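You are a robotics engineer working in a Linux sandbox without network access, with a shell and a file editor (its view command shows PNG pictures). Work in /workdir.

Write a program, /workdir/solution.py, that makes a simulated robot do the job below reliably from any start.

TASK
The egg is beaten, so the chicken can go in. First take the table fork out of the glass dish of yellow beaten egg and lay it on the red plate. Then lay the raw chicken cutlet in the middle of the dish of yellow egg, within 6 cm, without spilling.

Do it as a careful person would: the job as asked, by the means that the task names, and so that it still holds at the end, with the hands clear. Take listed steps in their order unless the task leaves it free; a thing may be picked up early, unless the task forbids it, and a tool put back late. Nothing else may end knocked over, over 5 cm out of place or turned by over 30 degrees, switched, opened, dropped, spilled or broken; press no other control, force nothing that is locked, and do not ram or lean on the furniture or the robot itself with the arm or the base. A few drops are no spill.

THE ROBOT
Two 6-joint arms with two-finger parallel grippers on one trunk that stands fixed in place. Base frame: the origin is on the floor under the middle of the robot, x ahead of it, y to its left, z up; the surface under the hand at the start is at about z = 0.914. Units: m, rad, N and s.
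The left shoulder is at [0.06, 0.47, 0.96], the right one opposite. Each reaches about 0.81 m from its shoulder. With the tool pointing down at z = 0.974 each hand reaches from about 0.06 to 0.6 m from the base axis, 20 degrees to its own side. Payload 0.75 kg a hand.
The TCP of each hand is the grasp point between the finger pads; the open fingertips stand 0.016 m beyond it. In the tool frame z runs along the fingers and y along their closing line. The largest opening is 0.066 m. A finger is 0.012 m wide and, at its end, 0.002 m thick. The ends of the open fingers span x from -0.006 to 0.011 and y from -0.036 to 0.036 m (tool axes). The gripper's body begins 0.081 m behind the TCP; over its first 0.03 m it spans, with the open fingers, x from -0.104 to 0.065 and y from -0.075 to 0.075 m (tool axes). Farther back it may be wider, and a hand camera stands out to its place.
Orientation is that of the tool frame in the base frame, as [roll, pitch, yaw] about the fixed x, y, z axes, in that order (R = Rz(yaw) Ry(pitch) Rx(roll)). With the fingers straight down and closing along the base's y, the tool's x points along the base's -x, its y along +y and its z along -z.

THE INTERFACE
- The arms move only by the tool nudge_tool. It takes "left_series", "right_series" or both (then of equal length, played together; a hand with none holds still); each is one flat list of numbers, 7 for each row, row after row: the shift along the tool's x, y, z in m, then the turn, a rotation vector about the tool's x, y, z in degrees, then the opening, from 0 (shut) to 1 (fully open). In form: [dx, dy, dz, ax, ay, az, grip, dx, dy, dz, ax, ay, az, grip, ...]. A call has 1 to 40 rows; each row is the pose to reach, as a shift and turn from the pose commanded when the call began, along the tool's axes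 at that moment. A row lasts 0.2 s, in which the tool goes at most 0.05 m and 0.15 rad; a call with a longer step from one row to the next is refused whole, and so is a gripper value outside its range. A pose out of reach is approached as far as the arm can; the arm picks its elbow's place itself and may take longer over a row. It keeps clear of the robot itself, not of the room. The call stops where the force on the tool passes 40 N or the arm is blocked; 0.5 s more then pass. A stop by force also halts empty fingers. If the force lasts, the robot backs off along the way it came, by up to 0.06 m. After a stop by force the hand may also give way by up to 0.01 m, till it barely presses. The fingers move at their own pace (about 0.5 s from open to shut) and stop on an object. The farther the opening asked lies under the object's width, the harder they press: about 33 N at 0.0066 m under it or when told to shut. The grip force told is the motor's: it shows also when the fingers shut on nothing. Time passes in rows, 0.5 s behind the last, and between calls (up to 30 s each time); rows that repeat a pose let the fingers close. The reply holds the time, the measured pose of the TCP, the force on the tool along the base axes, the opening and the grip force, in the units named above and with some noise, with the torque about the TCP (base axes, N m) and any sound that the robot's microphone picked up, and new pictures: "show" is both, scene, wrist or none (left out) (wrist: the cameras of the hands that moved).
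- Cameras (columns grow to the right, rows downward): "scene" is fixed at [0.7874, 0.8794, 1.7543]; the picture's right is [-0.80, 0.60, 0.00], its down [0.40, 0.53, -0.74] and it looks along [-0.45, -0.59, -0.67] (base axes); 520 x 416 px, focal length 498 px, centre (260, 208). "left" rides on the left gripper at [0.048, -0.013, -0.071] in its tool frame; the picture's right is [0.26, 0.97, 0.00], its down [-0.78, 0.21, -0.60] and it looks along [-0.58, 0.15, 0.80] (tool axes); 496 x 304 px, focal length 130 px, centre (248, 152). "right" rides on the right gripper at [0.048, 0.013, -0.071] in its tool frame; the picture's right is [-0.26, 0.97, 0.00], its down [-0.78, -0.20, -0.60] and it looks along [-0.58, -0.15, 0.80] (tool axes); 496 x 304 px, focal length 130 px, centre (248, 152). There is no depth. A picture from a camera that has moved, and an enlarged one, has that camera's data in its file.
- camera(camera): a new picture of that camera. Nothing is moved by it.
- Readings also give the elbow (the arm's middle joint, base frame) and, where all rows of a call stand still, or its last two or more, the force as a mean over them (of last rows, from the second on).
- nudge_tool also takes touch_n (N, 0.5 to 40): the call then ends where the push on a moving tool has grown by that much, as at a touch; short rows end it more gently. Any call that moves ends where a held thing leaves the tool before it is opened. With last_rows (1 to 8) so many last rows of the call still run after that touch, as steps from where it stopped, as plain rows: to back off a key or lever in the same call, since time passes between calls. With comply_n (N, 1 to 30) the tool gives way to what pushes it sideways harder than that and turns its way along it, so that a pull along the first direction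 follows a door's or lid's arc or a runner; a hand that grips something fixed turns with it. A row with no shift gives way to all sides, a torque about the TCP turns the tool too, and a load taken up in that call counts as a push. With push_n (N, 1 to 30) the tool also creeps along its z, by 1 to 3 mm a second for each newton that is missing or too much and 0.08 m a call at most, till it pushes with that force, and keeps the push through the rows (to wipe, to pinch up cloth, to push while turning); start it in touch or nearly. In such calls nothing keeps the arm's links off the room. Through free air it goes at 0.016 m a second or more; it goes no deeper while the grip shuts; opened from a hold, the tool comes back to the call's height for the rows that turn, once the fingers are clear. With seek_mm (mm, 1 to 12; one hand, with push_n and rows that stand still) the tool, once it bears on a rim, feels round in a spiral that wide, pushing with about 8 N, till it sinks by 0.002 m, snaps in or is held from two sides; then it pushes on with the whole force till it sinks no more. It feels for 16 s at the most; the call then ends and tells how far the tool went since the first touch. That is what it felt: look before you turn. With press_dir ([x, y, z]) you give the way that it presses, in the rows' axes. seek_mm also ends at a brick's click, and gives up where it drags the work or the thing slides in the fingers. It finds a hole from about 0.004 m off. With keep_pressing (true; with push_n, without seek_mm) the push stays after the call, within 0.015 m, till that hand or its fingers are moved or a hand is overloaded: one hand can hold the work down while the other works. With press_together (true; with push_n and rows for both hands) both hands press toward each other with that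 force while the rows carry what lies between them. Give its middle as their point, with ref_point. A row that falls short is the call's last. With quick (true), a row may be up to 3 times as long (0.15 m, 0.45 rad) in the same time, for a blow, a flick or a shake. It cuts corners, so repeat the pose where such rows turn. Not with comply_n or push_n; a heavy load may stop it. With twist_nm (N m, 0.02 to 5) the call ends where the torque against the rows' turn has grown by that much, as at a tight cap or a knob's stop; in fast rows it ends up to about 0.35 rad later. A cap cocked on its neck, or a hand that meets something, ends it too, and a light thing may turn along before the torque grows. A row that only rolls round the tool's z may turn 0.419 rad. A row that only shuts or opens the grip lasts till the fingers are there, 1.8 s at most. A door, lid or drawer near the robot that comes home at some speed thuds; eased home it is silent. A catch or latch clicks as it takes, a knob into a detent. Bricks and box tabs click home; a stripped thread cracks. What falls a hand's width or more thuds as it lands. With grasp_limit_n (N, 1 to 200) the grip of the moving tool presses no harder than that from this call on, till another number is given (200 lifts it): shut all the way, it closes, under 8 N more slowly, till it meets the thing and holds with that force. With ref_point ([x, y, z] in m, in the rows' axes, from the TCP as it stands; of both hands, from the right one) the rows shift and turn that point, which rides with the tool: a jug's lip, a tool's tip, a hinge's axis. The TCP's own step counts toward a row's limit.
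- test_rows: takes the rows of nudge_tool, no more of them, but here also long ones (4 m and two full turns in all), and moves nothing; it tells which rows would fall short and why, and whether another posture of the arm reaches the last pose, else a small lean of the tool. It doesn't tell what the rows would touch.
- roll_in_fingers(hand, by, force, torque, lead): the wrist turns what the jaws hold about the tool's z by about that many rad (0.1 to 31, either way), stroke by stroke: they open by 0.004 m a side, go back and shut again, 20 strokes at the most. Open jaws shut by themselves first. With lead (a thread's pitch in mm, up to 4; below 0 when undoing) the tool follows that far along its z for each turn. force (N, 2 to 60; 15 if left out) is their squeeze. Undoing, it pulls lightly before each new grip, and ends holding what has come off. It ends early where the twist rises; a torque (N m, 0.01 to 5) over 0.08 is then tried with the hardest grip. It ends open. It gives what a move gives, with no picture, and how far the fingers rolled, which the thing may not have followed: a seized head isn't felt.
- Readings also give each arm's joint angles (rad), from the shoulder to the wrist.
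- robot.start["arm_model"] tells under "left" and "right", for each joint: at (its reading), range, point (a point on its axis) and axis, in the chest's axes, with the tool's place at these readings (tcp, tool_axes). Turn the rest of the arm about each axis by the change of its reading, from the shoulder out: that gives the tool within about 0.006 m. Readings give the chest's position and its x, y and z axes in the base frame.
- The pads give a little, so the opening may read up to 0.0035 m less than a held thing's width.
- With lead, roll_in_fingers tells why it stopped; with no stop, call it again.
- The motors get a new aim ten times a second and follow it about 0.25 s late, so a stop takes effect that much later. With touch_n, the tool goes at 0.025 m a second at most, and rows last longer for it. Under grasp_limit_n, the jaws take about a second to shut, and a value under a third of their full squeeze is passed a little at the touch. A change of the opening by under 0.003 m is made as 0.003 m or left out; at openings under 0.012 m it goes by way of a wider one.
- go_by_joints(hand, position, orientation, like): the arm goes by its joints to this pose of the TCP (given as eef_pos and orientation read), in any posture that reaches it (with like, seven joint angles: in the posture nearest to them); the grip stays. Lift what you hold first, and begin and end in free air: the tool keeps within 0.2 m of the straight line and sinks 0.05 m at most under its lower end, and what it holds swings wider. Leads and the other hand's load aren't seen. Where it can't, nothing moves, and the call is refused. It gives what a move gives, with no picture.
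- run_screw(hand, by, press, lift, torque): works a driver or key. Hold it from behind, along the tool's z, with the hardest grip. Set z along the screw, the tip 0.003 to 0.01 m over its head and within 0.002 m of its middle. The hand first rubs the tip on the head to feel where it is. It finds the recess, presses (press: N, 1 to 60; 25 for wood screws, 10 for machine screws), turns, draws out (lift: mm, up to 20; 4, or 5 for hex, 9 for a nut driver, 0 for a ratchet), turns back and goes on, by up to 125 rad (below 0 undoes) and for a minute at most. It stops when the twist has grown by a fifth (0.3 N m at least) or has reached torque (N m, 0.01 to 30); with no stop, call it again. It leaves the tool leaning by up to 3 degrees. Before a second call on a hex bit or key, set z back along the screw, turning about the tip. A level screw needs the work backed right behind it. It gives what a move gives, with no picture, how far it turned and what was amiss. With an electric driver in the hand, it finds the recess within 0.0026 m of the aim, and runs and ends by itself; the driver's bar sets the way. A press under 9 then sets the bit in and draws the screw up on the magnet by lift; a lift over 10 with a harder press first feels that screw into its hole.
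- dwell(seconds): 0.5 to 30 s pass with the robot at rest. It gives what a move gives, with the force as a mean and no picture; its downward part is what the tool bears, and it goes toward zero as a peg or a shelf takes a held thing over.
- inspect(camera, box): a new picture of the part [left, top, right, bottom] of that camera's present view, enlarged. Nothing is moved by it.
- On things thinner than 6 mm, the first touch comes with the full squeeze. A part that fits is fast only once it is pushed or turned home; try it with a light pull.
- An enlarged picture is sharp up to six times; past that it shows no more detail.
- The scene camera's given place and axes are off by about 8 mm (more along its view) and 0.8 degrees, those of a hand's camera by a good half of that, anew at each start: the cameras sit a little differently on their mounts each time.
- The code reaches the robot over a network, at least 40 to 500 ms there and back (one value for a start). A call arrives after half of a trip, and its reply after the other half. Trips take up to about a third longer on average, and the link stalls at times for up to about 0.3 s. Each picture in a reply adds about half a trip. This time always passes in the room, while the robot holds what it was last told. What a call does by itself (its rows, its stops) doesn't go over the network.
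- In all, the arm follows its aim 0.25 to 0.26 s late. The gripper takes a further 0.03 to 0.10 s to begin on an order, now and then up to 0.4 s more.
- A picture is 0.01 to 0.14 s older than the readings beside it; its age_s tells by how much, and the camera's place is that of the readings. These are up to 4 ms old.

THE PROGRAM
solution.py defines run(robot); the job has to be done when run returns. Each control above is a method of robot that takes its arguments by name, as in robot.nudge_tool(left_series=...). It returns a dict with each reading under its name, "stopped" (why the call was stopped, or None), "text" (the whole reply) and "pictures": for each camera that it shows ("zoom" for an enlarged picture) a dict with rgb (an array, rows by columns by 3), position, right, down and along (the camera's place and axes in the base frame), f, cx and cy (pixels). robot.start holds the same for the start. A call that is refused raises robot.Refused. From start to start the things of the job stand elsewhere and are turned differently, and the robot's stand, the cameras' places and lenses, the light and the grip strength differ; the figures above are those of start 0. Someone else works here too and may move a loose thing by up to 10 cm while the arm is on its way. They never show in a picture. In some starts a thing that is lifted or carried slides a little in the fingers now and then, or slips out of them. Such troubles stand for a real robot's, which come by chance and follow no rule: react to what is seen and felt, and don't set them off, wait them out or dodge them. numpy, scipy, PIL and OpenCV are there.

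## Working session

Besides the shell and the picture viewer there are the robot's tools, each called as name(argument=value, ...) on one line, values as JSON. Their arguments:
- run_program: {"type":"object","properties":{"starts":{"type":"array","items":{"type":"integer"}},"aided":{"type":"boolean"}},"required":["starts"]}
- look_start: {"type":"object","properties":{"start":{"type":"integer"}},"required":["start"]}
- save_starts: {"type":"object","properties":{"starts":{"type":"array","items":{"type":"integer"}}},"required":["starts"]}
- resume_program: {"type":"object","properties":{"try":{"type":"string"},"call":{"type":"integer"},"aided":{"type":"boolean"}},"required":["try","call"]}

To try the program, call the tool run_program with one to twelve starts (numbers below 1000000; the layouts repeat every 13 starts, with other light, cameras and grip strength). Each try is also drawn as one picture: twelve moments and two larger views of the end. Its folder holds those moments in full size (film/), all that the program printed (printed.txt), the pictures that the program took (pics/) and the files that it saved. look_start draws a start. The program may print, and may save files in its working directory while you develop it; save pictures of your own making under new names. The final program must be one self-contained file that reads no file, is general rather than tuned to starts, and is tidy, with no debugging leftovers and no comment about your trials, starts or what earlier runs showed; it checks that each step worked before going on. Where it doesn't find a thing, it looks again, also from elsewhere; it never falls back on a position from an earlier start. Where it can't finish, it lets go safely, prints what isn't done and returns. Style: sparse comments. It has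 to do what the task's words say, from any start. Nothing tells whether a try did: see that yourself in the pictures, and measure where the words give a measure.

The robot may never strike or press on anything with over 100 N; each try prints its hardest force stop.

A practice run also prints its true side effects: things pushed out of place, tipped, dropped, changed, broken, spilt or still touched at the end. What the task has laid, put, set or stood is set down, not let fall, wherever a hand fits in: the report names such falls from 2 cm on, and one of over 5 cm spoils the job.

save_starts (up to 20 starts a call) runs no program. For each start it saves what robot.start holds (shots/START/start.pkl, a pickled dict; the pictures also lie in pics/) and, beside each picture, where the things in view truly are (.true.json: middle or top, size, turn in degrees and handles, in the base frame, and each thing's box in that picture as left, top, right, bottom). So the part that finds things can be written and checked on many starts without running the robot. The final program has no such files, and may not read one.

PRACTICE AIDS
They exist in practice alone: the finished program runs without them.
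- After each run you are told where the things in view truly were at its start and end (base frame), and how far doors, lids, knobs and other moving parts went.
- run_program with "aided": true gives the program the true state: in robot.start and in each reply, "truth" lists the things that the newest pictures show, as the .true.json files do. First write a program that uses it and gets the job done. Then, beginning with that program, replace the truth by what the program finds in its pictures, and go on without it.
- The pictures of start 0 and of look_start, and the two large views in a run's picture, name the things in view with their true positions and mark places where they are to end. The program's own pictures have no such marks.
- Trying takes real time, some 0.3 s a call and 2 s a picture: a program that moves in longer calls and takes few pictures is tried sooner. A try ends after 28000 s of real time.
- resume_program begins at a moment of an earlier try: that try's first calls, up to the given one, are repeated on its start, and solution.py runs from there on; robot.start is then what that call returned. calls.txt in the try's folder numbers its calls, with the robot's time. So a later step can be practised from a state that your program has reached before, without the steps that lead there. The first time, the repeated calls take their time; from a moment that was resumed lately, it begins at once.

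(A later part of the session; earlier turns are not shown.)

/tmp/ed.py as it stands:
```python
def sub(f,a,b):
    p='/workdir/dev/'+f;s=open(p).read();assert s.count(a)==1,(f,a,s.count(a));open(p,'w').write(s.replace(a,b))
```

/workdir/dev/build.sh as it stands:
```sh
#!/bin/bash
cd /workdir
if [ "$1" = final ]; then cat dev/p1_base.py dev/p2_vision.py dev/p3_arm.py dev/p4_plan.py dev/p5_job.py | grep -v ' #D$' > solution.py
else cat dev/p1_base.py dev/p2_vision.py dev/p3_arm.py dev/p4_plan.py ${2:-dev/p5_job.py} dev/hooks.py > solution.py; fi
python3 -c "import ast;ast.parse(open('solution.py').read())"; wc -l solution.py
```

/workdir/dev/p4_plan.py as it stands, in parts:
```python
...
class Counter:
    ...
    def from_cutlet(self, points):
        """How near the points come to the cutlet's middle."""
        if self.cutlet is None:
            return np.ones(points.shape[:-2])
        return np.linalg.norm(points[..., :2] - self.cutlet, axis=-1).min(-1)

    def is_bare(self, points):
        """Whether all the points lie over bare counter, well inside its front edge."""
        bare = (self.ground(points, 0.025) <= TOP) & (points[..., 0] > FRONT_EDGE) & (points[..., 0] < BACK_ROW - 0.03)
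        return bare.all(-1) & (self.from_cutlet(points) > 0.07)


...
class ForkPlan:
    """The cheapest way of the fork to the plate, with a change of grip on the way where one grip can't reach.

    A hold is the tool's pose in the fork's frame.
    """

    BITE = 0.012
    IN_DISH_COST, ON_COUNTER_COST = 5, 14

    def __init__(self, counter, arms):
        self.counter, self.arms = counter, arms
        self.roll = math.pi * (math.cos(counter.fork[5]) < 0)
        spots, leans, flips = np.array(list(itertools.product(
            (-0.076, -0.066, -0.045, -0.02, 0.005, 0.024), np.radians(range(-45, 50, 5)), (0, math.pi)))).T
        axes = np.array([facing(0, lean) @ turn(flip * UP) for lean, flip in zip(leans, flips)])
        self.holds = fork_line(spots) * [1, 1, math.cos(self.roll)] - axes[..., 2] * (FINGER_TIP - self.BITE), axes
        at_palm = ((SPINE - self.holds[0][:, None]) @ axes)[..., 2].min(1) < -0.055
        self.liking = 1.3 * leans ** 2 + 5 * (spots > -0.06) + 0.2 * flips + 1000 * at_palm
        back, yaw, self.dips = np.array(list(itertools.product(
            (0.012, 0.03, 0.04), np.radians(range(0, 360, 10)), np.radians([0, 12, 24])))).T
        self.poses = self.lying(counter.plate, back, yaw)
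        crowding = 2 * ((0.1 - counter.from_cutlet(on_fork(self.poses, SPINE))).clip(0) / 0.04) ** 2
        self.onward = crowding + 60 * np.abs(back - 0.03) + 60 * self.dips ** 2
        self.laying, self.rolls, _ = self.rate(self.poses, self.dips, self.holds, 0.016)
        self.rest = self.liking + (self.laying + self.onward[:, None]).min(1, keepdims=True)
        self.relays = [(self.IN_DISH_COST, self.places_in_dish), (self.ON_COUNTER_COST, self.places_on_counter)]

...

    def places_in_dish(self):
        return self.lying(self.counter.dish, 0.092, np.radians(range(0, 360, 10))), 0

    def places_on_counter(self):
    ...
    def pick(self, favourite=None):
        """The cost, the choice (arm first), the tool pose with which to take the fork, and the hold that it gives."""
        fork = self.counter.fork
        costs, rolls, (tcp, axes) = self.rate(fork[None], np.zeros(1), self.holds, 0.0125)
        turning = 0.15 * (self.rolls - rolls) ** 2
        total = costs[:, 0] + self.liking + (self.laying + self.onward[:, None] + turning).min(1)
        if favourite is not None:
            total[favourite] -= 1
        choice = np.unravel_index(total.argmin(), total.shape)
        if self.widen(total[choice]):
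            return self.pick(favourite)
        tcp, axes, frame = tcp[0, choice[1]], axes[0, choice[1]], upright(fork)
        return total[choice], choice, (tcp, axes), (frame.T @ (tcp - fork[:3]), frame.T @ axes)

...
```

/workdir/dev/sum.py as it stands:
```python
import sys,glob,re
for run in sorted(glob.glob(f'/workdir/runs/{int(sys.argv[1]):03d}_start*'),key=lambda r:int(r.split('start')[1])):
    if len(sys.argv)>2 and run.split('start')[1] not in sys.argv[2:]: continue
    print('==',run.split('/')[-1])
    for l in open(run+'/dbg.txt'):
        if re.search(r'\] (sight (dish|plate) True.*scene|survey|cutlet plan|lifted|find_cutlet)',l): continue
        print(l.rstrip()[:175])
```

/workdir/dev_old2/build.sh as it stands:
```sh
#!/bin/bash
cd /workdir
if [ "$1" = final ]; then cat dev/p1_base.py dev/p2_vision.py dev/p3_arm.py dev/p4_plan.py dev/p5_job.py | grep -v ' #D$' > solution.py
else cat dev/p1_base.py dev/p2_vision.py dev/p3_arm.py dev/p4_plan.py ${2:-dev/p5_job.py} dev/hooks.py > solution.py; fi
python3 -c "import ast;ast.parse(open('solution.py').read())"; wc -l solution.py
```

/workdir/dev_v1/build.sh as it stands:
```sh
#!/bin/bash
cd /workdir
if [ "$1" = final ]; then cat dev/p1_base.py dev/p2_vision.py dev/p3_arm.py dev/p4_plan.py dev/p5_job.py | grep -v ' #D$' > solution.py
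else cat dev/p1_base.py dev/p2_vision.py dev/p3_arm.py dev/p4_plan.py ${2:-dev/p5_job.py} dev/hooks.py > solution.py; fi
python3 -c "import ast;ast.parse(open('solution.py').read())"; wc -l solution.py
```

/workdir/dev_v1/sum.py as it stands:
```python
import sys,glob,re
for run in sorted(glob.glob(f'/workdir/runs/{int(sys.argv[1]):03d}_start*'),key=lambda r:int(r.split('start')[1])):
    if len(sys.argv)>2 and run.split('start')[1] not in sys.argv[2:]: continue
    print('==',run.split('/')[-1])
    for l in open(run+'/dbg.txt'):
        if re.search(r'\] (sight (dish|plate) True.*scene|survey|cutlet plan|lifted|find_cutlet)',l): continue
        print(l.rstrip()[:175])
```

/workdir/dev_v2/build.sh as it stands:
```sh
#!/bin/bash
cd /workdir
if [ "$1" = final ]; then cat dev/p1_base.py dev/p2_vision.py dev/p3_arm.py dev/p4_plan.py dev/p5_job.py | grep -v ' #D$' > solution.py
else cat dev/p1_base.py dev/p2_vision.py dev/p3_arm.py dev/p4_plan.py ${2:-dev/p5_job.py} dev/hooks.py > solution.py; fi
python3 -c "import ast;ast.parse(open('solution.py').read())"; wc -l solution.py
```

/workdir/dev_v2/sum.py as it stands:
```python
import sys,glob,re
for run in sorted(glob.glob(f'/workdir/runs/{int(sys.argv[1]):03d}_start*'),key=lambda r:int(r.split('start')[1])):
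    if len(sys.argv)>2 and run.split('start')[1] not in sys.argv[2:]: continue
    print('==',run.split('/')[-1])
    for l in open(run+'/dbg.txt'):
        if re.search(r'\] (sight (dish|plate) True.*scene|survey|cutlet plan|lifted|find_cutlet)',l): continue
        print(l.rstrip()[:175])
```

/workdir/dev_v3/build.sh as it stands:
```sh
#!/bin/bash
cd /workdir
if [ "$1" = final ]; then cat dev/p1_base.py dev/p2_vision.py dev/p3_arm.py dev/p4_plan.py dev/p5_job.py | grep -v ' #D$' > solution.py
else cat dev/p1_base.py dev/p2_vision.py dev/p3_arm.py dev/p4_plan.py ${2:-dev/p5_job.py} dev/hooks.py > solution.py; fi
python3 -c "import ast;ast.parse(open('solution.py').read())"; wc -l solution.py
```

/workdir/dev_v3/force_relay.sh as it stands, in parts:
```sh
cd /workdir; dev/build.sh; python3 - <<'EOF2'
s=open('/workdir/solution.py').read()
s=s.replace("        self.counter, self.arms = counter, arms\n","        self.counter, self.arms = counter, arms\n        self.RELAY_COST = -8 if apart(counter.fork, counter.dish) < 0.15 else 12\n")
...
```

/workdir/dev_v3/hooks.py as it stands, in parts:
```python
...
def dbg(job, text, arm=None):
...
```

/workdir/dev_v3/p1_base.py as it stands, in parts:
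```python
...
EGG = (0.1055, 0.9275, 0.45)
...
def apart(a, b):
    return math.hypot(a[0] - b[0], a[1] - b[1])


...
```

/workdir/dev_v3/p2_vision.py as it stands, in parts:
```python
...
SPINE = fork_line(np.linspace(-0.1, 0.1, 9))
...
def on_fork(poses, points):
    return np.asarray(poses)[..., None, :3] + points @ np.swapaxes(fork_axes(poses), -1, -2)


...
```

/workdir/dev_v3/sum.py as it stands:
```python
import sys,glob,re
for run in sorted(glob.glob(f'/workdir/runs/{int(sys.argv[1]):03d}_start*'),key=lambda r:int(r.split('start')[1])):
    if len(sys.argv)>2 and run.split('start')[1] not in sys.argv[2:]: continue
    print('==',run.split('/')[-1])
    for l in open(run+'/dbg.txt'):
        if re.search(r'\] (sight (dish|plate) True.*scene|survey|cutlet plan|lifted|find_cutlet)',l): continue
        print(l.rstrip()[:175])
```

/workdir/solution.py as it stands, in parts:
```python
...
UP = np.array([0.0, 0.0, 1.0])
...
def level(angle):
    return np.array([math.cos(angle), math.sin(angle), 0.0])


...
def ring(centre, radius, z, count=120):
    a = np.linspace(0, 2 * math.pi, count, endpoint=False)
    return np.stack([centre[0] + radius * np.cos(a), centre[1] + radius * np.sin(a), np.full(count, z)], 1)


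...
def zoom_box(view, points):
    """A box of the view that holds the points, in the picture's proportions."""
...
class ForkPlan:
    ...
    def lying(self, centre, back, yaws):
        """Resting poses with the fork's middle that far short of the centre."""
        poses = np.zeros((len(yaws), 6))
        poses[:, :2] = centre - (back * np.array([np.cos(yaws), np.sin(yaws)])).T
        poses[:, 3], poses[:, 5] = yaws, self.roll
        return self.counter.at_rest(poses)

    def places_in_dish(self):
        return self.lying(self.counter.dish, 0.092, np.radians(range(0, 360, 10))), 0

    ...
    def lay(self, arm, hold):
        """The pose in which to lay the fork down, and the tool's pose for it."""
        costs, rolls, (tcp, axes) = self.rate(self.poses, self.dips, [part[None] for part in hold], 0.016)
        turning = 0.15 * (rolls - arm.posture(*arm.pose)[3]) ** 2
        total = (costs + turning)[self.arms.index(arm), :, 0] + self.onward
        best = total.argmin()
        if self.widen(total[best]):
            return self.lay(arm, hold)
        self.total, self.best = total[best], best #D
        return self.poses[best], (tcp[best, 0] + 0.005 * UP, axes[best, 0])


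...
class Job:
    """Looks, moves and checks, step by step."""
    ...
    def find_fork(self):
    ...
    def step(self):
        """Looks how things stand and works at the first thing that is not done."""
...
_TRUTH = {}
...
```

```bash
cd /workdir; python3 dev/sum.py 027 128 120 135 | cut -c1-165
```

```text
== 027_start120
[6 12s] sight dish True dish_err [8. 7.] left tilt [-3.  -1.9] mm 0.90
[9 17s] find_fork [0.3962 0.38   0.9619 5.3482 0.3378 0.1128] 0.75 | fork [0.39, 0.37, 0.963] -0.925 21
[9 17s] plan 0 5.7 hold [-0.066   0.     -0.0004] beta 0 flip 0
[11 25s] sight dish False dish_err [8. 7.] left tilt [-3.  -1.9] mm 0.90
[11 25s] sight_fork [0.3946 0.3748 0.9645 5.385  0.3951 0.1101] 1.18 seen 1.00 | fork [0.39, 0.37, 0.963] -0.925 21
[11 25s] plan 0 4.7 hold [-0.066   0.     -0.0004] beta 0 flip 0
[14 30s] at grasp [0.3566 0.4226 0.9895] [0.3564 0.4209 0.9866] | fork [0.39, 0.37, 0.963] -0.925 21 F [3.5, -0.2, 5.5]
[15 32s] shut 0.0127 | fork [0.389, 0.369, 0.962] -0.908 21
[17 36s] slid_fork 0.0 27.8 leg 3 | fork [0.382, 0.367, 1.017] -0.942 89
[21 42s] back_fork 0.0 | fork [0.386, 0.363, 0.964] -0.908 90
[21 42s] TROUBLE the fork is not between the fingers
[30 54s] sight dish True dish_err [ 2. 10.] left tilt [-2.1 -1. ] mm 0.90
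[30 54s] find_fork [0.3984 0.3476 0.9434 5.2972 0.2893 3.1315] 0.38 | fork [0.396, 0.339, 0.944] -1.030 164
[30 54s] plan 0 2.9 hold [-0.0792 -0.      0.0158] beta 15 flip 0
[32 60s] sight dish False dish_err [ 2. 10.] left tilt [-2.1 -1. ] mm 0.90
[32 60s] sight_fork [0.399  0.3434 0.943  5.2784 0.2955 3.226 ] 0.62 seen 1.00 | fork [0.396, 0.339, 0.944] -1.030 164
[32 60s] plan 0 1.9 hold [-0.0793 -0.      0.0158] beta 15 flip 0
[35 65s] at grasp [0.3608 0.4035 0.9812] [0.3615 0.4041 0.9797] | fork [0.396, 0.338, 0.944] -1.030 164 F [3.1, -0.6, 26.1]
[36 67s] shut 0.0149 | fork [0.4, 0.336, 0.944] -0.995 164
  [38] l 4 [0.3613, 0.4023, 1.0406] [2.3, -1.3, 3.4] 0.0 22.1 stopped in row 4 (left hand): the held thing left the tool; the commanded pose is now the measured one
[38 70s] TROUBLE the left arm stopped in row 4 (left hand): the held thing left the tool; the commanded pose is now the measured one
[45 79s] find_fork [0.4062 0.3439 0.9444 5.234  0.2641 3.1734] 0.55 | fork [0.397, 0.337, 0.944] -1.030 164
[45 79s] plan 0 3.2 hold [-0.0792 -0.      0.0165] beta 15 flip 0
[47 90s] sight dish True dish_err [1. 6.] left tilt [-2.6 -1.2] mm 0.90
[47 90s] sight_fork [0.398  0.3422 0.9441 5.2684 0.3105 3.1354] 0.70 seen 1.00 | fork [0.397, 0.337, 0.944] -1.030 164
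[47 90s] plan 0 1.2 hold [-0.0787 -0.      0.0137] beta 15 flip 0
[50 94s] at grasp [0.3607 0.4023 0.9812] [0.3625 0.4026 0.9802] | fork [0.397, 0.337, 0.944] -1.030 164 F [5.5, 0.9, 24.2]
[51 97s] shut 0.0146 | fork [0.398, 0.336, 0.944] -1.012 164
[54 101s] lay [ 0.4996 -0.0224  0.9367  5.4105  0.0491  3.1416] dip 0 1.7
[66 117s] sight plate False plate_err [8. 7.] left tilt [-2.6 -1.2] mm 0.90
[67 117s] lay [ 0.4983 -0.0219  0.9367  5.4105  0.0491  3.1416] dip 0 1.2
[70 124s] pivot_fork 5 6.1 0.0151 | fork [0.491, -0.028, 0.938] -0.908 175
[71 126s] pivot_fork 3 3.8 0.0154 | fork [0.491, -0.028, 0.939] -0.908 175
[72 128s] pivot_fork 1 3.2 0.0154 | fork [0.492, -0.028, 0.939] -0.908 175
[73 128s] at lay [0.4482 0.0378 0.9593] [0.4486 0.0376 0.9588] 0.0154 | fork [0.492, -0.028, 0.939] -0.908 175 F [14.0, -15.6, 2.1]
[81 145s] sight plate True plate_err [12. 12.] left tilt [-3.5 -0.2] mm 0.90
[81 145s] find_fork [ 0.5047 -0.0177  0.9364  5.4272  0.0398  3.1192] 0.74 | fork [0.492, -0.027, 0.935] -0.890 177
[85 153s] sight_cutlet cutlet_err [5. 3.]
[88 157s] at cutlet [0.3547 0.0088 0.9317] [0.3543 0.009  0.9315] | fork [0.492, -0.027, 0.935] -0.890 177 F [1.6, -3.3, 6.3]
  [90] l 4 [0.355, 0.0093, 0.9303] [3.8, -7.6, 2.0] 0.0332 3.1 stopped in row 2 (left hand): the held thing left the tool; the commanded pose is now the measured one
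[90 161s] fold 0.0332 3.1 [0.355  0.0093 0.9303]
[94 170s] sight dish True dish_err [-9. -1.] left tilt [-4.8  0.5] mm 0.90
[97 174s] at egg [0.3996 0.281  0.9422] [0.3984 0.2803 0.9426] 0.0257 | fork [0.492, -0.027, 0.935] -0.890 177 F [2.4, 0.9, 5.5]
[105 194s] sight plate True plate_err [11. 11.] left tilt [-3.6  0.1] mm 0.90
[105 194s] find_fork [ 0.5043 -0.0191  0.9366  5.4318  0.041   3.0855] 0.69 | fork [0.492, -0.027, 0.935] -0.890 177
[107 200s] sight dish True dish_err [1. 6.] left tilt [-3.3 -0.7] mm 0.90
== 027_start128
[6 14s] sight dish True dish_err [ 1. -3.] left tilt [1.  1.5] mm 0.90
[9 20s] find_fork [0.497  0.1803 0.9619 3.2649 0.3581 0.1313] 0.61 | fork [0.495, 0.185, 0.963] -3.019 21
[9 20s] plan 0 7.4 hold [-0.065   0.     -0.0006] beta -15 flip 0
[11 32s] sight dish False dish_err [ 1. -3.] left tilt [1.  1.5] mm 0.90
[11 32s] sight_fork [0.4893 0.1822 0.9624 3.2377 0.3559 0.1615] 0.84 seen 1.00 | fork [0.495, 0.185, 0.963] -3.019 21
[11 32s] plan 0 6.4 hold [-0.065  -0.     -0.0006] beta -15 flip 0
[14 37s] at grasp [0.5501 0.1881 0.9845] [0.5498 0.1887 0.9834] | fork [0.495, 0.185, 0.963] -3.019 21 F [17.7, -14.1, 0.4]
[15 40s] shut 0.0134 | fork [0.494, 0.185, 0.962] -3.002 21
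[18 44s] lay [0.3368 0.273  0.9619 5.5851 0.3544 0.    ] dip 0 7.3
[23 59s] sight dish False dish_err [ 1. -3.] left tilt [1.  1.5] mm 0.90
[24 59s] lay [0.3208 0.2453 0.9619 5.9341 0.3544 0.    ] dip 0 6.5
[26 63s] sight dish False dish_err [ 1. -3.] left tilt [1.  1.5] mm 0.90
[27 63s] lay [0.3167 0.2299 0.9619 6.1087 0.3544 0.    ] dip 0 6.5
[30 71s] pivot_fork 5 7.4 0.0141 | fork [0.314, 0.234, 0.967] -0.175 23
[31 73s] pivot_fork 3 3.9 0.0144 | fork [0.314, 0.234, 0.967] -0.175 23
[32 75s] pivot_fork 1 3.2 0.0144 | fork [0.314, 0.234, 0.967] -0.175 23
[33 75s] at lay [0.2565 0.2405 0.989 ] [0.2563 0.2415 0.9873] 0.0144 | fork [0.314, 0.234, 0.967] -0.175 23 F [-3.9, 3.9, 1.5]
[41 85s] sight dish True dish_err [ 1. -6.] left tilt [0.6 0.7] mm 0.90
[41 85s] find_fork [ 0.3558  0.2237  0.9525  6.1151  0.2973 -0.0096] 0.56 | fork [0.356, 0.229, 0.954] -0.157 15
[41 85s] plan 0 3.6 hold [-0.0812  0.      0.006 ] beta 45 flip 0
[43 92s] sight dish True dish_err [-9. -8.] left tilt [0.8 2.5] mm 0.90
[43 92s] sight_fork [0.3467 0.2225 0.9545 6.1106 0.3061 0.0456] 1.15 seen 1.00 | fork [0.356, 0.229, 0.954] -0.157 15
[43 92s] plan 0 1.7 hold [-0.0805 -0.      0.0034] beta 45 flip 0
[47 101s] at grasp [0.2721 0.2355 0.982 ] [0.2727 0.2345 0.9844] | fork [0.356, 0.229, 0.954] -0.157 15 F [-3.6, 1.4, 15.6]
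[48 103s] shut 0.015 | fork [0.357, 0.228, 0.954] -0.157 15
  [49] l 3 [0.2725, 0.2345, 1.0147] [2.9, -1.9, 2.1] 0.0 25.8 stopped in row 3 (left hand): the held thing left the tool; the commanded pose is now the measured one
[49 105s] TROUBLE the left arm stopped in row 3 (left hand): the held thing left the tool; the commanded pose is now the measured one
[57 120s] sight dish True dish_err [-8. -8.] left tilt [-0.   3.4] mm 0.90
[57 120s] find_fork [0.3455 0.2211 0.9521 6.1237 0.2855 0.0063] 0.69 | fork [0.353, 0.229, 0.954] -0.157 16
[57 120s] plan 0 4.2 hold [-0.0815 -0.      0.0072] beta 45 flip 0
[59 127s] sight dish True dish_err [-10.  -9.] left tilt [0.6 2.6] mm 0.90
[59 127s] sight_fork [0.3426 0.2214 0.9554 6.1201 0.31   0.0319] 1.23 seen 1.00 | fork [0.353, 0.229, 0.954] -0.157 16
[59 127s] plan 0 1.4 hold [-0.0801  0.      0.0022] beta 45 flip 0
[62 133s] at grasp [0.268  0.2337 0.982 ] [0.269  0.2327 0.9837] | fork [0.354, 0.228, 0.954] -0.140 16 F [-2.5, -0.2, 19.7]
[63 136s] shut 0.015 | fork [0.356, 0.227, 0.954] -0.140 15
[66 140s] lay [ 0.4924 -0.1311  0.9479  5.0615  0.0404  0.    ] dip 0 1.0
[80 160s] sight plate True plate_err [-3. -2.] left tilt [2.  2.5] mm 0.90
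[80 160s] lay [ 0.4896 -0.1356  0.9479  5.0615  0.0404  0.    ] dip 0 0.6
[83 167s] pivot_fork 5 7.8 0.0157 | fork [0.493, -0.14, 0.949] -1.222 1
[84 169s] pivot_fork 3 4.7 0.016 | fork [0.493, -0.141, 0.949] -1.222 1
[85 171s] pivot_fork 1 3.5 0.016 | fork [0.493, -0.14, 0.95] -1.222 1
[86 171s] at lay [ 0.4622 -0.0605  0.9584] [ 0.4613 -0.0615  0.9565] 0.016 | fork [0.493, -0.14, 0.95] -1.222 1 F [-4.7, 5.1, 0.7]
[93 184s] find_fork [ 0.4886 -0.141   0.9471  5.0276  0.0421  0.0117] 0.80 | fork [0.492, -0.14, 0.949] -1.222 1
[96 194s] sight_cutlet cutlet_err [-3. -9.]
[99 198s] at cutlet [ 0.3447 -0.0518  0.9316] [ 0.3449 -0.0522  0.9357] | fork [0.492, -0.14, 0.949] -1.222 1 F [3.2, -7.3, 15.0]
  [101] l 4 [0.3413, -0.0546, 0.9354] [-0.3, -0.3, 0.5] 0.033 2.8 stopped in row 2 (left hand): the held thing left the tool; the commanded pose is now the measured 
[101 203s] fold 0.033 2.8 [ 0.3413 -0.0546  0.9354]
[105 212s] sight dish True dish_err [-3.  2.] left tilt [2.1 2.6] mm 0.90
[108 216s] at egg [0.4036 0.2216 0.9422] [0.4036 0.2204 0.9455] 0.0253 | fork [0.492, -0.14, 0.949] -1.222 1 F [2.4, -0.7, 6.6]
[115 227s] find_fork [ 0.4889 -0.1411  0.9474  5.0301  0.0392  0.0125] 0.80 | fork [0.492, -0.14, 0.949] -1.222 1
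== 027_start135
[6 12s] sight dish True dish_err [ 3. -4.] left tilt [0.4 1.4] mm 0.90
[9 16s] find_fork [ 0.5276  0.2514  0.9619  3.0365  0.3731 -0.0209] 0.34 | fork [0.524, 0.251, 0.963] 3.054 21
[11 22s] sight dish True dish_err [ 4. -5.] left tilt [0.3 1.2] mm 0.90
[11 22s] find_fork [0.5328 0.2484 0.9616 3.0907 0.3547 0.1269] 0.56 | fork [0.524, 0.251, 0.963] 3.054 21
[11 22s] plan 0 7.4 hold [-0.065  -0.     -0.0006] beta -15 flip 0
[13 33s] sight dish False dish_err [ 4. -5.] left tilt [0.3 1.2] mm 0.90
[13 33s] sight_fork [0.5213 0.2444 0.9616 3.0878 0.3681 0.1597] 0.75 seen 1.00 | fork [0.524, 0.251, 0.963] 3.054 21
[13 33s] plan 0 6.3 hold [-0.065  -0.     -0.0006] beta -15 flip 0
[16 38s] at grasp [0.582  0.2411 0.9845] [0.5817 0.2404 0.9832] | fork [0.524, 0.251, 0.963] 3.054 21 F [2.0, -1.1, 6.6]
[17 40s] shut 0.0118 | fork [0.524, 0.251, 0.963] 3.054 22
[20 44s] lay [0.3685 0.342  0.9619 5.7596 0.3544 0.    ] dip 0 7.2
[26 60s] sight dish False dish_err [ 4. -5.] left tilt [0.3 1.2] mm 0.90
[27 60s] lay [0.3552 0.2976 0.9619 0.     0.3544 0.    ] dip 0 6.2
[29 64s] sight dish False dish_err [ 3. -3.] left tilt [0.3 1.2] mm 0.90
[30 64s] lay [0.3552 0.2978 0.9619 0.     0.3544 0.    ] dip 0 6.2
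[33 70s] pivot_fork 5 5.7 0.0123 | fork [0.355, 0.297, 0.969] -0.052 26
[34 72s] pivot_fork 3 3.1 0.0125 | fork [0.355, 0.297, 0.969] -0.052 26
[35 74s] pivot_fork 1 2.7 0.0125 | fork [0.355, 0.297, 0.969] -0.052 26
[36 74s] at lay [0.2941 0.2978 0.989 ] [0.2945 0.2993 0.9861] 0.0125 | fork [0.355, 0.297, 0.969] -0.052 26 F [-3.8, 0.8, 2.2]
[44 82s] sight dish True dish_err [-1.  3.] left tilt [-0.5  1.5] mm 0.90
[44 82s] find_fork [0.369  0.2994 0.9577 6.2946 0.3271 0.0076] 0.56 | fork [0.372, 0.299, 0.958] -0.035 17
[44 82s] plan 0 1.6 hold [-0.0786 -0.     -0.0015] beta 40 flip 0
[46 88s] sight dish True dish_err [-6. -2.] left tilt [1.2 2. ] mm 0.90
[46 88s] sight_fork [0.3653 0.2954 0.9587 6.275  0.3375 0.0121] 1.11 seen 1.00 | fork [0.372, 0.299, 0.958] -0.035 17
[46 88s] plan 0 0.6 hold [-0.0786 -0.     -0.0015] beta 40 flip 0
[50 96s] at grasp [0.2907 0.296  0.9832] [0.2924 0.2968 0.983 ] | fork [0.372, 0.299, 0.958] -0.035 17 F [-1.3, -1.1, 5.1]
[51 98s] shut 0.0142 | fork [0.372, 0.299, 0.958] -0.035 17
[52 99s] slid_fork 0.0146 24.2 leg 2 | fork [0.369, 0.299, 0.973] -0.035 25
[56 104s] back_fork 0.0144 | fork [0.374, 0.3, 0.958] -0.017 17
  [58] l 3 [0.2938, 0.2961, 1.0466] [-4.2, 3.1, -3.6] 0.0 18.9 stopped in row 3 (left hand): the held thing left the tool; the commanded pose is now the measured one
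[58 107s] TROUBLE the left arm stopped in row 3 (left hand): the held thing left the tool; the commanded pose is now the measured one
[66 119s] sight dish True dish_err [-2.  0.] left tilt [0.6 2. ] mm 0.90
[66 119s] find_fork [ 0.3709  0.2996  0.9564  0.0517  0.3123 -0.0306] 0.60 | fork [0.372, 0.302, 0.958] 0.017 17
[66 119s] plan 0 1.6 hold [-0.0786  0.     -0.0015] beta 40 flip 0
[68 126s] sight dish True dish_err [-6. -2.] left tilt [1.5 2. ] mm 0.90
[68 126s] sight_fork [0.3661 0.2994 0.9586 0.0417 0.3386 0.0267] 1.13 seen 1.00 | fork [0.372, 0.302, 0.958] 0.017 17
[68 126s] plan 0 0.6 hold [-0.0786  0.     -0.0015] beta 40 flip 0
[71 131s] at grasp [0.2916 0.2963 0.9833] [0.293  0.2961 0.9786] | fork [0.372, 0.302, 0.958] 0.017 17 F [-1.4, 0.3, 6.2]
[72 133s] shut 0.0126 | fork [0.373, 0.303, 0.958] 0.017 17
[73 134s] slid_fork 0.0134 0.4 leg 2 | fork [0.368, 0.305, 0.973] 0.017 27
[77 140s] back_fork 0.013 | fork [0.376, 0.303, 0.957] 0.017 17
[80 144s] lay [ 0.5141 -0.0473  0.9479  5.0615  0.0404  0.    ] dip 0 0.9
[95 162s] sight plate True plate_err [4. 0.] left tilt [2.4 0.9] mm 0.90
[95 162s] lay [ 0.5166 -0.0456  0.9479  5.0615  0.0404  0.    ] dip 0 0.5
[98 168s] pivot_fork 5 5.7 0.0134 | fork [0.514, -0.047, 0.952] -1.274 4
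[99 170s] pivot_fork 3 2.5 0.0134 | fork [0.515, -0.047, 0.951] -1.274 3
[100 172s] pivot_fork 1 2.3 0.0134 | fork [0.515, -0.047, 0.951] -1.274 3
[101 172s] at lay [0.4897 0.0282 0.9576] [0.4915 0.0298 0.9544] 0.0134 | fork [0.515, -0.047, 0.951] -1.274 3 F [-0.5, -0.5, 2.1]
[108 183s] find_fork [ 0.5134 -0.0437  0.947   5.0135  0.0181 -0.0357] 1.07 | fork [0.514, -0.046, 0.948] -1.257 2
[111 191s] sight_cutlet cutlet_err [ 1. -9.]
[115 195s] at cutlet [ 0.3985 -0.0011  0.9316] [ 0.3989 -0.0011  0.9354] | fork [0.514, -0.046, 0.948] -1.257 2 F [1.7, -4.1, 14.0]
  [117] l 4 [0.3991, -0.0015, 0.9358] [0.1, -2.4, 0.2] 0.0341 2.4 stopped in row 4 (left hand): the held thing left the tool; the commanded pose is now the measured 
[117 200s] fold 0.0341 2.4 [ 0.3991 -0.0015  0.9358]
[121 209s] sight dish True dish_err [1. 2.] left tilt [1.9 1.2] mm 0.90
[124 213s] at egg [0.4414 0.3068 0.9422] [0.442  0.3046 0.947 ] 0.0262 | fork [0.514, -0.046, 0.948] -1.257 2 F [1.0, -0.9, 5.3]
[131 223s] find_fork [ 0.5131 -0.0423  0.9474  5.0122  0.0081 -0.0689] 1.10 | fork [0.514, -0.046, 0.948] -1.257 2
```

```bash
cd /workdir; cat > dev/gs.py <<'E'
import sys,glob,re
lo,hi=int(sys.argv[1]),int(sys.argv[2])
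num=lambda s:[float(x) for x in re.findall(r'-?\d+\.?\d*(?:e-?\d+)?',s)]
rows=[]
for run in sorted(glob.glob('/workdir/runs/*_start*')):
    r=int(run.split('/')[-1][:3])
    if not lo<=r<=hi: continue
    try: L=open(run+'/dbg.txt').read().split('\n')
    except: continue
    cur=None
    for l in L:
        t=l.split('] ',1)[-1]
        if t.startswith('plan '): p=t
        elif t.startswith('at grasp'):
            v=num(t.split('|')[0].split(' F ')[0]);F=num(t.split(' F ')[-1])
            h=num(p[p.index('hold'):])
            cur=dict(run=run.split('/')[-1],s=h[0],z=h[2],beta=h[3],dz=(v[5]-v[2])*1000,Fz=F[2],ev=[]);rows.append(cur)
        elif t.startswith('shut') and cur: cur['open']=num(t)[0]
        elif t.startswith('slid_fork') and cur: cur['ev'].append('slid '+' '.join(t.split('|')[0].split()[1:]))
        elif t.startswith('TROUBLE') and cur: cur['ev'].append('LOST' if 'left the' in t or 'between' in t else t[:40]);cur=None
        elif t.startswith('at lay') and cur: cur['ev'].append('laid');cur=None
for c in sorted(rows,key=lambda c:c.get('open',0)):
    print(f"{c['run']:13s} s {c['s']*1000:4.0f} z {c['z']*1000:3.0f} b {c['beta']:3.0f} dz {c['dz']:4.0f} Fz {c['Fz']:3.0f} open {c.get('open',0)*1000:4.1f} {'; '.join(c['ev'])}")
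E
python3 dev/gs.py 22 27; for s in 117 122 127 130 141; do grep -h "at lay\|find_fork" runs/027_start$s/dbg.txt | sed -n '2,4p' | cut -c1-150; done
```

```text
024_start26   s  -67 z   8 b  20 dz   -1 Fz   6 open  1.4 laid
024_start18   s  -66 z  -0 b   0 dz  -13 Fz   2 open  9.4 slid 0.0 23.7 leg 12; LOST
023_start18   s  -66 z  -0 b   0 dz   -7 Fz   3 open 10.5 slid 0.0124 0.8 leg 2; laid
025_start18   s  -66 z  -0 b   0 dz   -7 Fz   3 open 10.5 slid 0.0111 32.7 leg 2; laid
024_start11   s  -66 z  -0 b  -5 dz   -6 Fz   2 open 10.6 slid 0.0106 30.1 leg 10; laid
025_start11   s  -66 z  -0 b  -5 dz   -3 Fz   3 open 10.9 slid 0.0128 0.7 leg 2; laid
026_start106  s  -67 z   8 b  20 dz   -3 Fz   6 open 10.9 laid
026_start102  s  -78 z  -1 b  -5 dz  -11 Fz   4 open 11.0 laid
027_start122  s  -65 z  -1 b -20 dz   -2 Fz   6 open 11.0 laid
023_start11   s  -66 z  -0 b  -5 dz   -5 Fz   3 open 11.2 laid
026_start110  s  -69 z  -1 b  40 dz   -4 Fz   6 open 11.2 slid 0.0124 0.3 leg 2; laid
027_start130  s  -65 z  -1 b -15 dz   -5 Fz   6 open 11.2 slid 0.0133 0.1 leg 3; slid 0.0128 19.5 leg 3; laid
026_start100  s  -69 z  -2 b  45 dz   -5 Fz   6 open 11.4 laid
026_start111  s  -68 z  -1 b  25 dz   -3 Fz   7 open 11.4 laid
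026_start103  s  -68 z  -1 b  25 dz   -4 Fz   7 open 11.6 slid 0.0122 27.1 leg 3; slid 0.0125 27.3 leg 3; laid
026_start105  s  -68 z  -1 b  25 dz   -2 Fz   7 open 11.6 laid
026_start109  s  -78 z  -1 b  -5 dz   -5 Fz   2 open 11.6 laid
027_start117  s  -65 z  -1 b -15 dz   -3 Fz   6 open 11.6 laid
027_start135  s  -65 z  -1 b -15 dz   -1 Fz   7 open 11.8 laid
025_start23   s  -66 z  -0 b   0 dz   -2 Fz   4 open 12.1 laid
026_start101  s  -79 z  -1 b  10 dz  -10 Fz   5 open 12.2 laid
026_start107  s  -67 z  -1 b  20 dz   -3 Fz   6 open 12.2 laid
026_start104  s  -79 z  -1 b  10 dz   -4 Fz   5 open 12.4 laid
025_start11   s  -68 z   6 b  20 dz    0 Fz   7 open 12.5 laid
026_start108  s  -69 z  -2 b  45 dz   -4 Fz   7 open 12.6 laid
027_start135  s  -79 z  -2 b  40 dz   -5 Fz   6 open 12.6 slid 0.0134 0.4 leg 2; laid
024_start26   s  -66 z  -0 b   0 dz   -1 Fz   3 open 12.7 laid
027_start120  s  -66 z  -0 b   0 dz   -3 Fz   6 open 12.7 slid 0.0 27.8 leg 3; LOST
027_start127  s  -65 z  -0 b -10 dz   -2 Fz   6 open 12.7 laid
024_start23   s  -69 z   5 b  45 dz    1 Fz  16 open 12.9 laid
027_start141  s  -65 z  -1 b -15 dz    1 Fz   7 open 12.9 laid
027_start141  s  -69 z  -2 b  45 dz    2 Fz  12 open 12.9 laid
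023_start26   s  -66 z  -0 b   0 dz    1 Fz   2 open 13.0 laid
024_start18   s  -68 z   4 b   0 dz    3 Fz  16 open 13.3 laid
027_start128  s  -65 z  -1 b -15 dz   -1 Fz   0 open 13.4 laid
023_start23   s  -66 z  -0 b  -5 dz    1 Fz   3 open 13.7 laid
024_start23   s  -66 z  -0 b  -5 dz    1 Fz   4 open 13.7 laid
025_start23   s  -69 z   4 b  45 dz    1 Fz  13 open 13.7 laid
025_start18   s  -69 z   4 b  45 dz    1 Fz  13 open 13.9 laid
027_start127  s  -71 z   4 b  45 dz   -3 Fz   9 open 14.0 laid
027_start135  s  -79 z  -2 b  40 dz   -0 Fz   5 open 14.2 slid 0.0146 24.2 leg 2; LOST
027_start117  s  -80 z   4 b  45 dz    4 Fz   6 open 14.5 laid
027_start130  s  -82 z   9 b  45 dz    4 Fz  20 open 14.5 laid
024_start18   s  -69 z   7 b  45 dz    8 Fz  14 open 14.6 laid
027_start120  s  -79 z  14 b  15 dz   -1 Fz  24 open 14.6 laid
027_start120  s  -79 z  16 b  15 dz   -1 Fz  26 open 14.9 LOST
027_start122  s  -81 z   8 b  40 dz    2 Fz  22 open 15.0 laid
027_start128  s  -80 z   3 b  45 dz    2 Fz  16 open 15.0 LOST
027_start128  s  -80 z   2 b  45 dz    2 Fz  20 open 15.0 laid
[28 58s] at lay [0.4856 0.3577 0.989 ] [0.4853 0.3563 0.9863] 0.0122 | fork [0.441, 0.318, 0.969] -2.478 25 F [2.4, -1.9, 4.3]
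[36 75s] find_fork [0.4145 0.2921 0.9452 3.7969 0.2568 3.5456] 0.63 | fork [0.409, 0.291, 0.954] -2.478 15
[67 126s] at lay [ 0.4541 -0.0644  0.9598] [ 0.4522 -0.0649  0.9582] 0.0152 | fork [0.476, -0.143, 0.953] -1.239 4 F [1.3, -1.2, 3.2]
[31 62s] at lay [0.3334 0.3947 0.9887] [0.3326 0.3939 0.9856] 0.0116 | fork [0.376, 0.353, 0.971] -0.750 28 F [0.4, 0.1, 2.6]
[39 69s] find_fork [ 0.4135  0.329   0.9499  5.599   0.2547 -0.0589] 0.48 | fork [0.414, 0.325, 0.952] -0.698 14
[74 134s] at lay [0.5077 0.0349 0.9638] [0.5096 0.0361 0.9595] 0.0158 | fork [0.52, -0.05, 0.953] -1.449 4 F [-3.8, 3.4, 2.5]
[30 60s] at lay [0.322  0.4216 0.9891] [0.3215 0.421  0.9868] 0.0133 | fork [0.369, 0.384, 0.965] -0.646 22 F [-1.8, 1.6, 1.1]
[38 69s] find_fork [ 0.4033  0.344   0.9501  5.562   0.2636 -0.0678] 0.63 | fork [0.409, 0.35, 0.952] -0.681 14
[67 117s] at lay [0.5172 0.02   0.9638] [0.5155 0.0202 0.958 ] 0.0151 | fork [0.543, -0.049, 0.95] -1.187 3 F [-1.2, 1.5, 1.2]
[40 73s] at lay [0.4854 0.3589 0.989 ] [0.4863 0.3601 0.9876] 0.0129 | fork [0.438, 0.32, 0.968] -2.496 24 F [-1.4, -0.1, 3.8]
[48 88s] find_fork [0.4118 0.2973 0.9442 3.7897 0.2387 3.5089] 0.57 | fork [0.406, 0.296, 0.954] -2.478 15
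[79 136s] at lay [ 0.4539 -0.0628  0.9649] [ 0.454  -0.0623  0.961 ] 0.0153 | fork [0.478, -0.141, 0.948] -1.239 2 F [0.9, -1.9, 3.5]
[31 74s] at lay [0.2649 0.2641 0.989 ] [0.2655 0.2649 0.9864] 0.0139 | fork [0.322, 0.248, 0.967] -0.332 24 F [1.7, -2.6, 5.3]
[39 84s] find_fork [ 0.3699  0.2247  0.952   5.9015  0.2539 -0.0458] 0.63 | fork [0.375, 0.228, 0.951] -0.367 14
[67 135s] at lay [ 0.4633 -0.0628  0.9568] [ 0.4629 -0.0632  0.9619] 0.0141 | fork [0.488, -0.128, 0.954] -1.257 7 F [6.7, -8.6, -3.5]
```

```bash
cd /workdir; cat > dev/exp1.sh <<'E'
cd /workdir; dev/build.sh >/dev/null; python3 - "$@" <<'EOF2'
import sys
s=open('/workdir/solution.py').read()
s=s.replace("return self.lying(self.counter.dish, 0.092, np.radians(range(0, 360, 10))), 0",
"""yaws = np.radians(range(0, 360, 10))
        return self.lying(self.counter.dish + _SIDE * np.stack([-np.sin(yaws), np.cos(yaws)], 1), _BACK, yaws), 0""")
s=s.replace("tcp[best, 0] + 0.005 * UP","tcp[best, 0] + _DZ * UP")
s+=f'''
_SIDE,_BACK,_DZ={sys.argv[1]},{sys.argv[2]},{sys.argv[3]}
def _run(robot):
    job=Job(robot)
    def show(tag):
        robot.inspect(camera="scene",box=zoom_box(job.scene,ring(job.counter.dish,0.2,0.95)))
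        f,d=_TRUTH['fork'],_TRUTH['dish'];v=np.array(f['centre'][:2])-d['centre'][:2];y=math.radians(f['yaw'])
        print(tag,'back %.3f side %.3f z %.3f tilt'%(-v@level(y)[:2],v@level(y+math.pi/2)[:2],f['centre'][2]),f['tilt'])
    old=job.let_go
    def let_go(arm,w):
        show('held');old(arm,w);show('free')
    job.let_go=let_go
    job.step()
    job.find_fork();show('later');print('fork err',job.counter.fork[:3]-_TRUTH['fork']['centre'],job.counter.fork[3:],math.radians(_TRUTH['fork']['yaw']))
'''
open('/workdir/solution.py','w').write(s)
EOF2
E
python3 - <<'E'
import math
print(0.094*math.cos(math.radians(27)),0.094*math.sin(math.radians(27)))
E
bash dev/exp1.sh 0.043 0.084 -0.002
```

```text
0.08375461327370658 0.04267510697551739
```

run_program(starts=[122,127,141], aided=true)

```text
start 122: the program ran to its end; ended at 70 s after 41 calls; force stops 0; side effects: none; picture: runs/028_start122/film.png
truly, at the start (base frame, m): table fork middle [0.524, 0.251, 0.963], turned 175.0 degrees; red side plate middle [0.523, -0.074, 0.928], turned -127.0 degrees; chicken cutlet middle [0.407, 0.0, 0.921]; egg pie dish middle [0.444, 0.301, 0.94], turned -151.0 degrees; nozzle cap middle [0.386, 0.602, 1.096], turned -80.0 degrees; oil squeeze bottle middle [0.386, 0.602, 1.0], turned -80.0 degrees
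truly, at the end (base frame, m): table fork middle [0.415, 0.357, 0.956], turned -33.0 degrees; red side plate middle [0.523, -0.074, 0.928], turned -127.0 degrees; chicken cutlet middle [0.407, 0.0, 0.921]; egg pie dish middle [0.444, 0.301, 0.94], turned -151.0 degrees; nozzle cap middle [0.386, 0.602, 1.096], turned -80.0 degrees; oil squeeze bottle middle [0.386, 0.602, 1.0], turned -80.0 degrees; vinegar squeeze bottle middle [0.445, 0.61, 0.972], turned -80.0 degrees; lid middle [0.404, 0.676, 1.109], turned -90.0 degrees; olive oil bottle middle [0.404, 0.676, 1.015], turned -90.0 degrees; cayenne jar lid middle [0.609, 0.566, 1.014], turned -38.0 degrees; cayenne pepper jar middle [0.609, 0.566, 0.966], turned -38.0 degrees; utensil unit top drawer middle [0.493, 0.509, 0.73], slid to 0.0 (shut 0.0, open 0.46)
truly, parts that move: utensil unit top drawer slides from 0 (shut) to 460 (open) mm: 0 at the start, 0 to 0 on the way, 0 at the end
held back 0.077 side 0.037 z 0.967 tilt 24
free back 0.055 side 0.031 z 0.956 tilt 16
later back 0.055 side 0.031 z 0.956 tilt 16
fork err [ 0.0028  0.0018 -0.0027] [ 5.7345  0.3098 -0.061 ] -0.5759586531581288

start 127: the program ran to its end; ended at 72 s after 40 calls; force stops 0; side effects: none; picture: runs/028_start127/film.png
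truly, at the start (base frame, m): table fork middle [0.53, 0.344, 0.963], turned -140.0 degrees; red side plate middle [0.555, -0.075, 0.928], turned -49.0 degrees; chicken cutlet middle [0.407, 0.0, 0.921]; egg pie dish middle [0.438, 0.323, 0.94], turned -107.0 degrees; nozzle cap middle [0.386, 0.602, 1.096], turned -80.0 degrees; oil squeeze bottle middle [0.386, 0.602, 1.0], turned -80.0 degrees; nozzle cap middle [0.445, 0.61, 1.041], turned -80.0 degrees
truly, at the end (base frame, m): table fork middle [0.406, 0.387, 0.957], turned -30.0 degrees; red side plate middle [0.555, -0.075, 0.928], turned -49.0 degrees; chicken cutlet middle [0.407, 0.0, 0.921]; egg pie dish middle [0.438, 0.323, 0.94], turned -107.0 degrees; nozzle cap middle [0.386, 0.602, 1.096], turned -80.0 degrees; oil squeeze bottle middle [0.386, 0.602, 1.0], turned -80.0 degrees; nozzle cap middle [0.445, 0.61, 1.041], turned -80.0 degrees; olive oil bottle middle [0.404, 0.676, 1.015], turned -90.0 degrees; utensil unit top drawer middle [0.493, 0.509, 0.73], slid to 0.0 (shut 0.0, open 0.46)
truly, parts that move: utensil unit top drawer slides from 0 (shut) to 460 (open) mm: 0 at the start, 0 to 0 on the way, 0 at the end
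held back 0.080 side 0.047 z 0.963 tilt 19
free back 0.060 side 0.039 z 0.957 tilt 17
later back 0.060 side 0.039 z 0.957 tilt 17
fork err [-0.0029 -0.0026 -0.0015] [ 5.724   0.3154 -0.0058] -0.5235987755982988

start 141: the program ran to its end; ended at 87 s after 41 calls; force stops 0; side effects: none; picture: runs/028_start141/film.png
truly, at the start (base frame, m): table fork middle [0.495, 0.185, 0.963], turned -173.0 degrees; red side plate middle [0.503, -0.162, 0.928], turned 12.0 degrees; chicken cutlet middle [0.357, -0.05, 0.921]; egg pie dish middle [0.406, 0.217, 0.94], turned -139.0 degrees; nozzle cap middle [0.336, 0.552, 1.096], turned -80.0 degrees; oil squeeze bottle middle [0.336, 0.552, 1.0], turned -80.0 degrees; nozzle cap middle [0.395, 0.56, 1.041], turned -80.0 degrees; vinegar squeeze bottle middle [0.395, 0.56, 0.972], turned -80.0 degrees; cayenne jar lid middle [0.559, 0.516, 1.014], turned -38.0 degrees; lid middle [0.354, 0.626, 1.109], turned -90.0 degrees
truly, at the end (base frame, m): table fork middle [0.355, 0.266, 0.957], turned -11.0 degrees; red side plate middle [0.503, -0.162, 0.928], turned 12.0 degrees; chicken cutlet middle [0.357, -0.05, 0.921]; egg pie dish middle [0.406, 0.217, 0.94], turned -139.0 degrees; nozzle cap middle [0.336, 0.552, 1.096], turned -80.0 degrees; oil squeeze bottle middle [0.336, 0.552, 1.0], turned -80.0 degrees; nozzle cap middle [0.395, 0.56, 1.041], turned -80.0 degrees; vinegar squeeze bottle middle [0.395, 0.56, 0.972], turned -80.0 degrees; lid middle [0.354, 0.626, 1.109], turned -90.0 degrees; olive oil bottle middle [0.354, 0.626, 1.015], turned -90.0 degrees; cayenne jar lid middle [0.559, 0.516, 1.014], turned -38.0 degrees; cayenne pepper jar middle [0.559, 0.516, 0.966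], turned -38.0 degrees
truly, parts that move: utensil unit top drawer slides from 0 (shut) to 460 (open) mm: 0 at the start, 0 to 0 on the way, 0 at the end
held back 0.080 side 0.044 z 0.963 tilt 22
free back 0.059 side 0.038 z 0.957 tilt 17
later back 0.059 side 0.038 z 0.957 tilt 17
fork err [-0.0002 -0.0039 -0.0034] [6.0993 0.3044 0.171 ] -0.19198621771937624
```

```bash
cd /workdir; export OMP_NUM_THREADS=1 OPENBLAS_NUM_THREADS=1; python3 - <<'E'
exec(open('/tmp/ed.py').read())
sub('p4_plan.py',"""    def places_in_dish(self):
        return self.lying(self.counter.dish, 0.092, np.radians(range(0, 360, 10))), 0
""","""    def places_on_rim(self):
        \"\"\"The handle's end on the counter and the tines over the plate.\"\"\"
        back, yaws = np.array(list(itertools.product((0.12, 0.135), np.radians(range(0, 360, 5))))).T
        poses = self.lying(self.counter.plate, back, yaws)
        poses = poses[self.counter.is_bare(on_fork(poses, SPINE[:4]))]
        return poses, self.crowding(poses)
""")
sub('p4_plan.py',"IN_DISH_COST, ON_COUNTER_COST = 5, 14","ON_RIM_COST, ON_COUNTER_COST = 5, 14")
sub('p4_plan.py',"(self.IN_DISH_COST, self.places_in_dish)","(self.ON_RIM_COST, self.places_on_rim)")
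sub('p4_plan.py',"""        crowding = 2 * ((0.1 - counter.from_cutlet(on_fork(self.poses, SPINE))).clip(0) / 0.04) ** 2
        self.onward = crowding + 60""","""        self.onward = self.crowding(self.poses) + 60""")
sub('p4_plan.py',"""    def places_on_rim(self):""","""    def crowding(self, poses):
        return 2 * ((0.1 - self.counter.from_cutlet(on_fork(poses, SPINE))).clip(0) / 0.04) ** 2

    def places_on_rim(self):""")
sub('p4_plan.py',"5 * (spots > -0.06)","1.5 * (spots > -0.06)")
sub('p4_plan.py',"""        if favourite is not None:
""","""        if apart(fork, self.counter.dish) < EGG[0]:
            total += 4 * (self.holds[0][:, 0] > -0.055)
        if favourite is not None:
""")
E
python3 /tmp/t.py
```

```text
0  | l 10.7 s -0.067 z -0 b 10 f0 st 1.0 roll 2.8 -> [ 0.46 -0.05] yaw 285 off 0.120 tip 0 lean 18 st 0.9 cut 0.10 0.8s | r 2.5 s 0.027 z 3 b -40 f0 st 0.4 roll 1.8 -> [ 0.5  -0.14] yaw 260 off 0.030 tip 0 lean 42 st 0.0 cut 0.15 0.5s
1  | l 0.4 s -0.077 z -1 b 20 f0 st 0.0 roll 1.6 -> [0.49 0.03] yaw 290 off 0.030 tip 0 lean 18 st 0.1 cut 0.14 0.5s
2  | l 2.5 s -0.077 z -1 b 15 f1 st 0.0 roll 0.0 -> [0.49 0.  ] yaw 280 off 0.030 tip 0 lean 13 st 0.9 cut 0.12 0.6s
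3  | l 6.1 s -0.067 z -1 b 15 f0 st 0.0 roll 0.7 -> [ 0.49 -0.02] yaw 310 off 0.040 tip 0 lean 11 st 7.4 cut 0.08 0.5s
4  | l 1.7 s -0.079 z -2 b 45 f0 st 0.0 roll -1.1 -> [ 0.51 -0.13] yaw 310 off 0.030 tip 0 lean 43 st 0.6 cut 0.10 0.5s
5  | l 13.9 s -0.066 z -0 b -5 f0 st 0.7 roll 2.7 -> [0.46 0.04] yaw 300 off 0.135 tip 0 lean 1 st 0.4 cut 0.06 0.8s | l 4.7 s -0.077 z 6 b 25 f1 st 0.4 roll -2.6 -> [ 0.51 -0.04] yaw 290 off 0.040 tip 0 lean 21 st 2.9 cut 0.08 0.5s
6  | l 1.3 s -0.079 z -2 b 40 f0 st 0.2 roll 0.2 -> [ 0.47 -0.07] yaw 280 off 0.030 tip 0 lean 38 st 0.2 cut 0.10 0.5s
7  | l 0.9 s -0.077 z -1 b 20 f0 st 0.0 roll -1.6 -> [0.52 0.02] yaw 310 off 0.030 tip 0 lean 18 st 0.3 cut 0.11 0.7s
9  | l 2.7 s -0.079 z -2 b 45 f0 st 0.0 roll -2.1 -> [ 0.49 -0.14] yaw 290 off 0.030 tip 0 lean 43 st 0.7 cut 0.09 0.5s
10  | l 20.6 s -0.066 z -0 b 0 f0 st 0.1 roll 2.1 -> [0.43 0.07] yaw 345 off 0.198 tip 0 lean 0 st 0.0 cut 0.08 1.1s | l 4.1 s -0.079 z 8 b 40 f0 st 0.0 roll -1.4 -> [ 0.54 -0.05] yaw 300 off 0.030 tip 0 lean 38 st 0.3 cut 0.09 0.5s
11  | l 11.2 s -0.066 z -0 b 5 f0 st 1.0 roll 2.4 -> [ 0.45 -0.05] yaw 295 off 0.120 tip 0 lean 13 st 1.0 cut 0.09 0.6s | r 2.8 s 0.027 z 3 b -40 f0 st 0.7 roll 1.6 -> [ 0.5  -0.13] yaw 270 off 0.030 tip 0 lean 42 st 0.0 cut 0.15 0.6s
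12  | l 1.6 s -0.077 z -1 b 20 f0 st 0.0 roll 1.9 -> [ 0.5  -0.04] yaw 300 off 0.030 tip 0 lean 18 st 1.0 cut 0.09 0.5s
```

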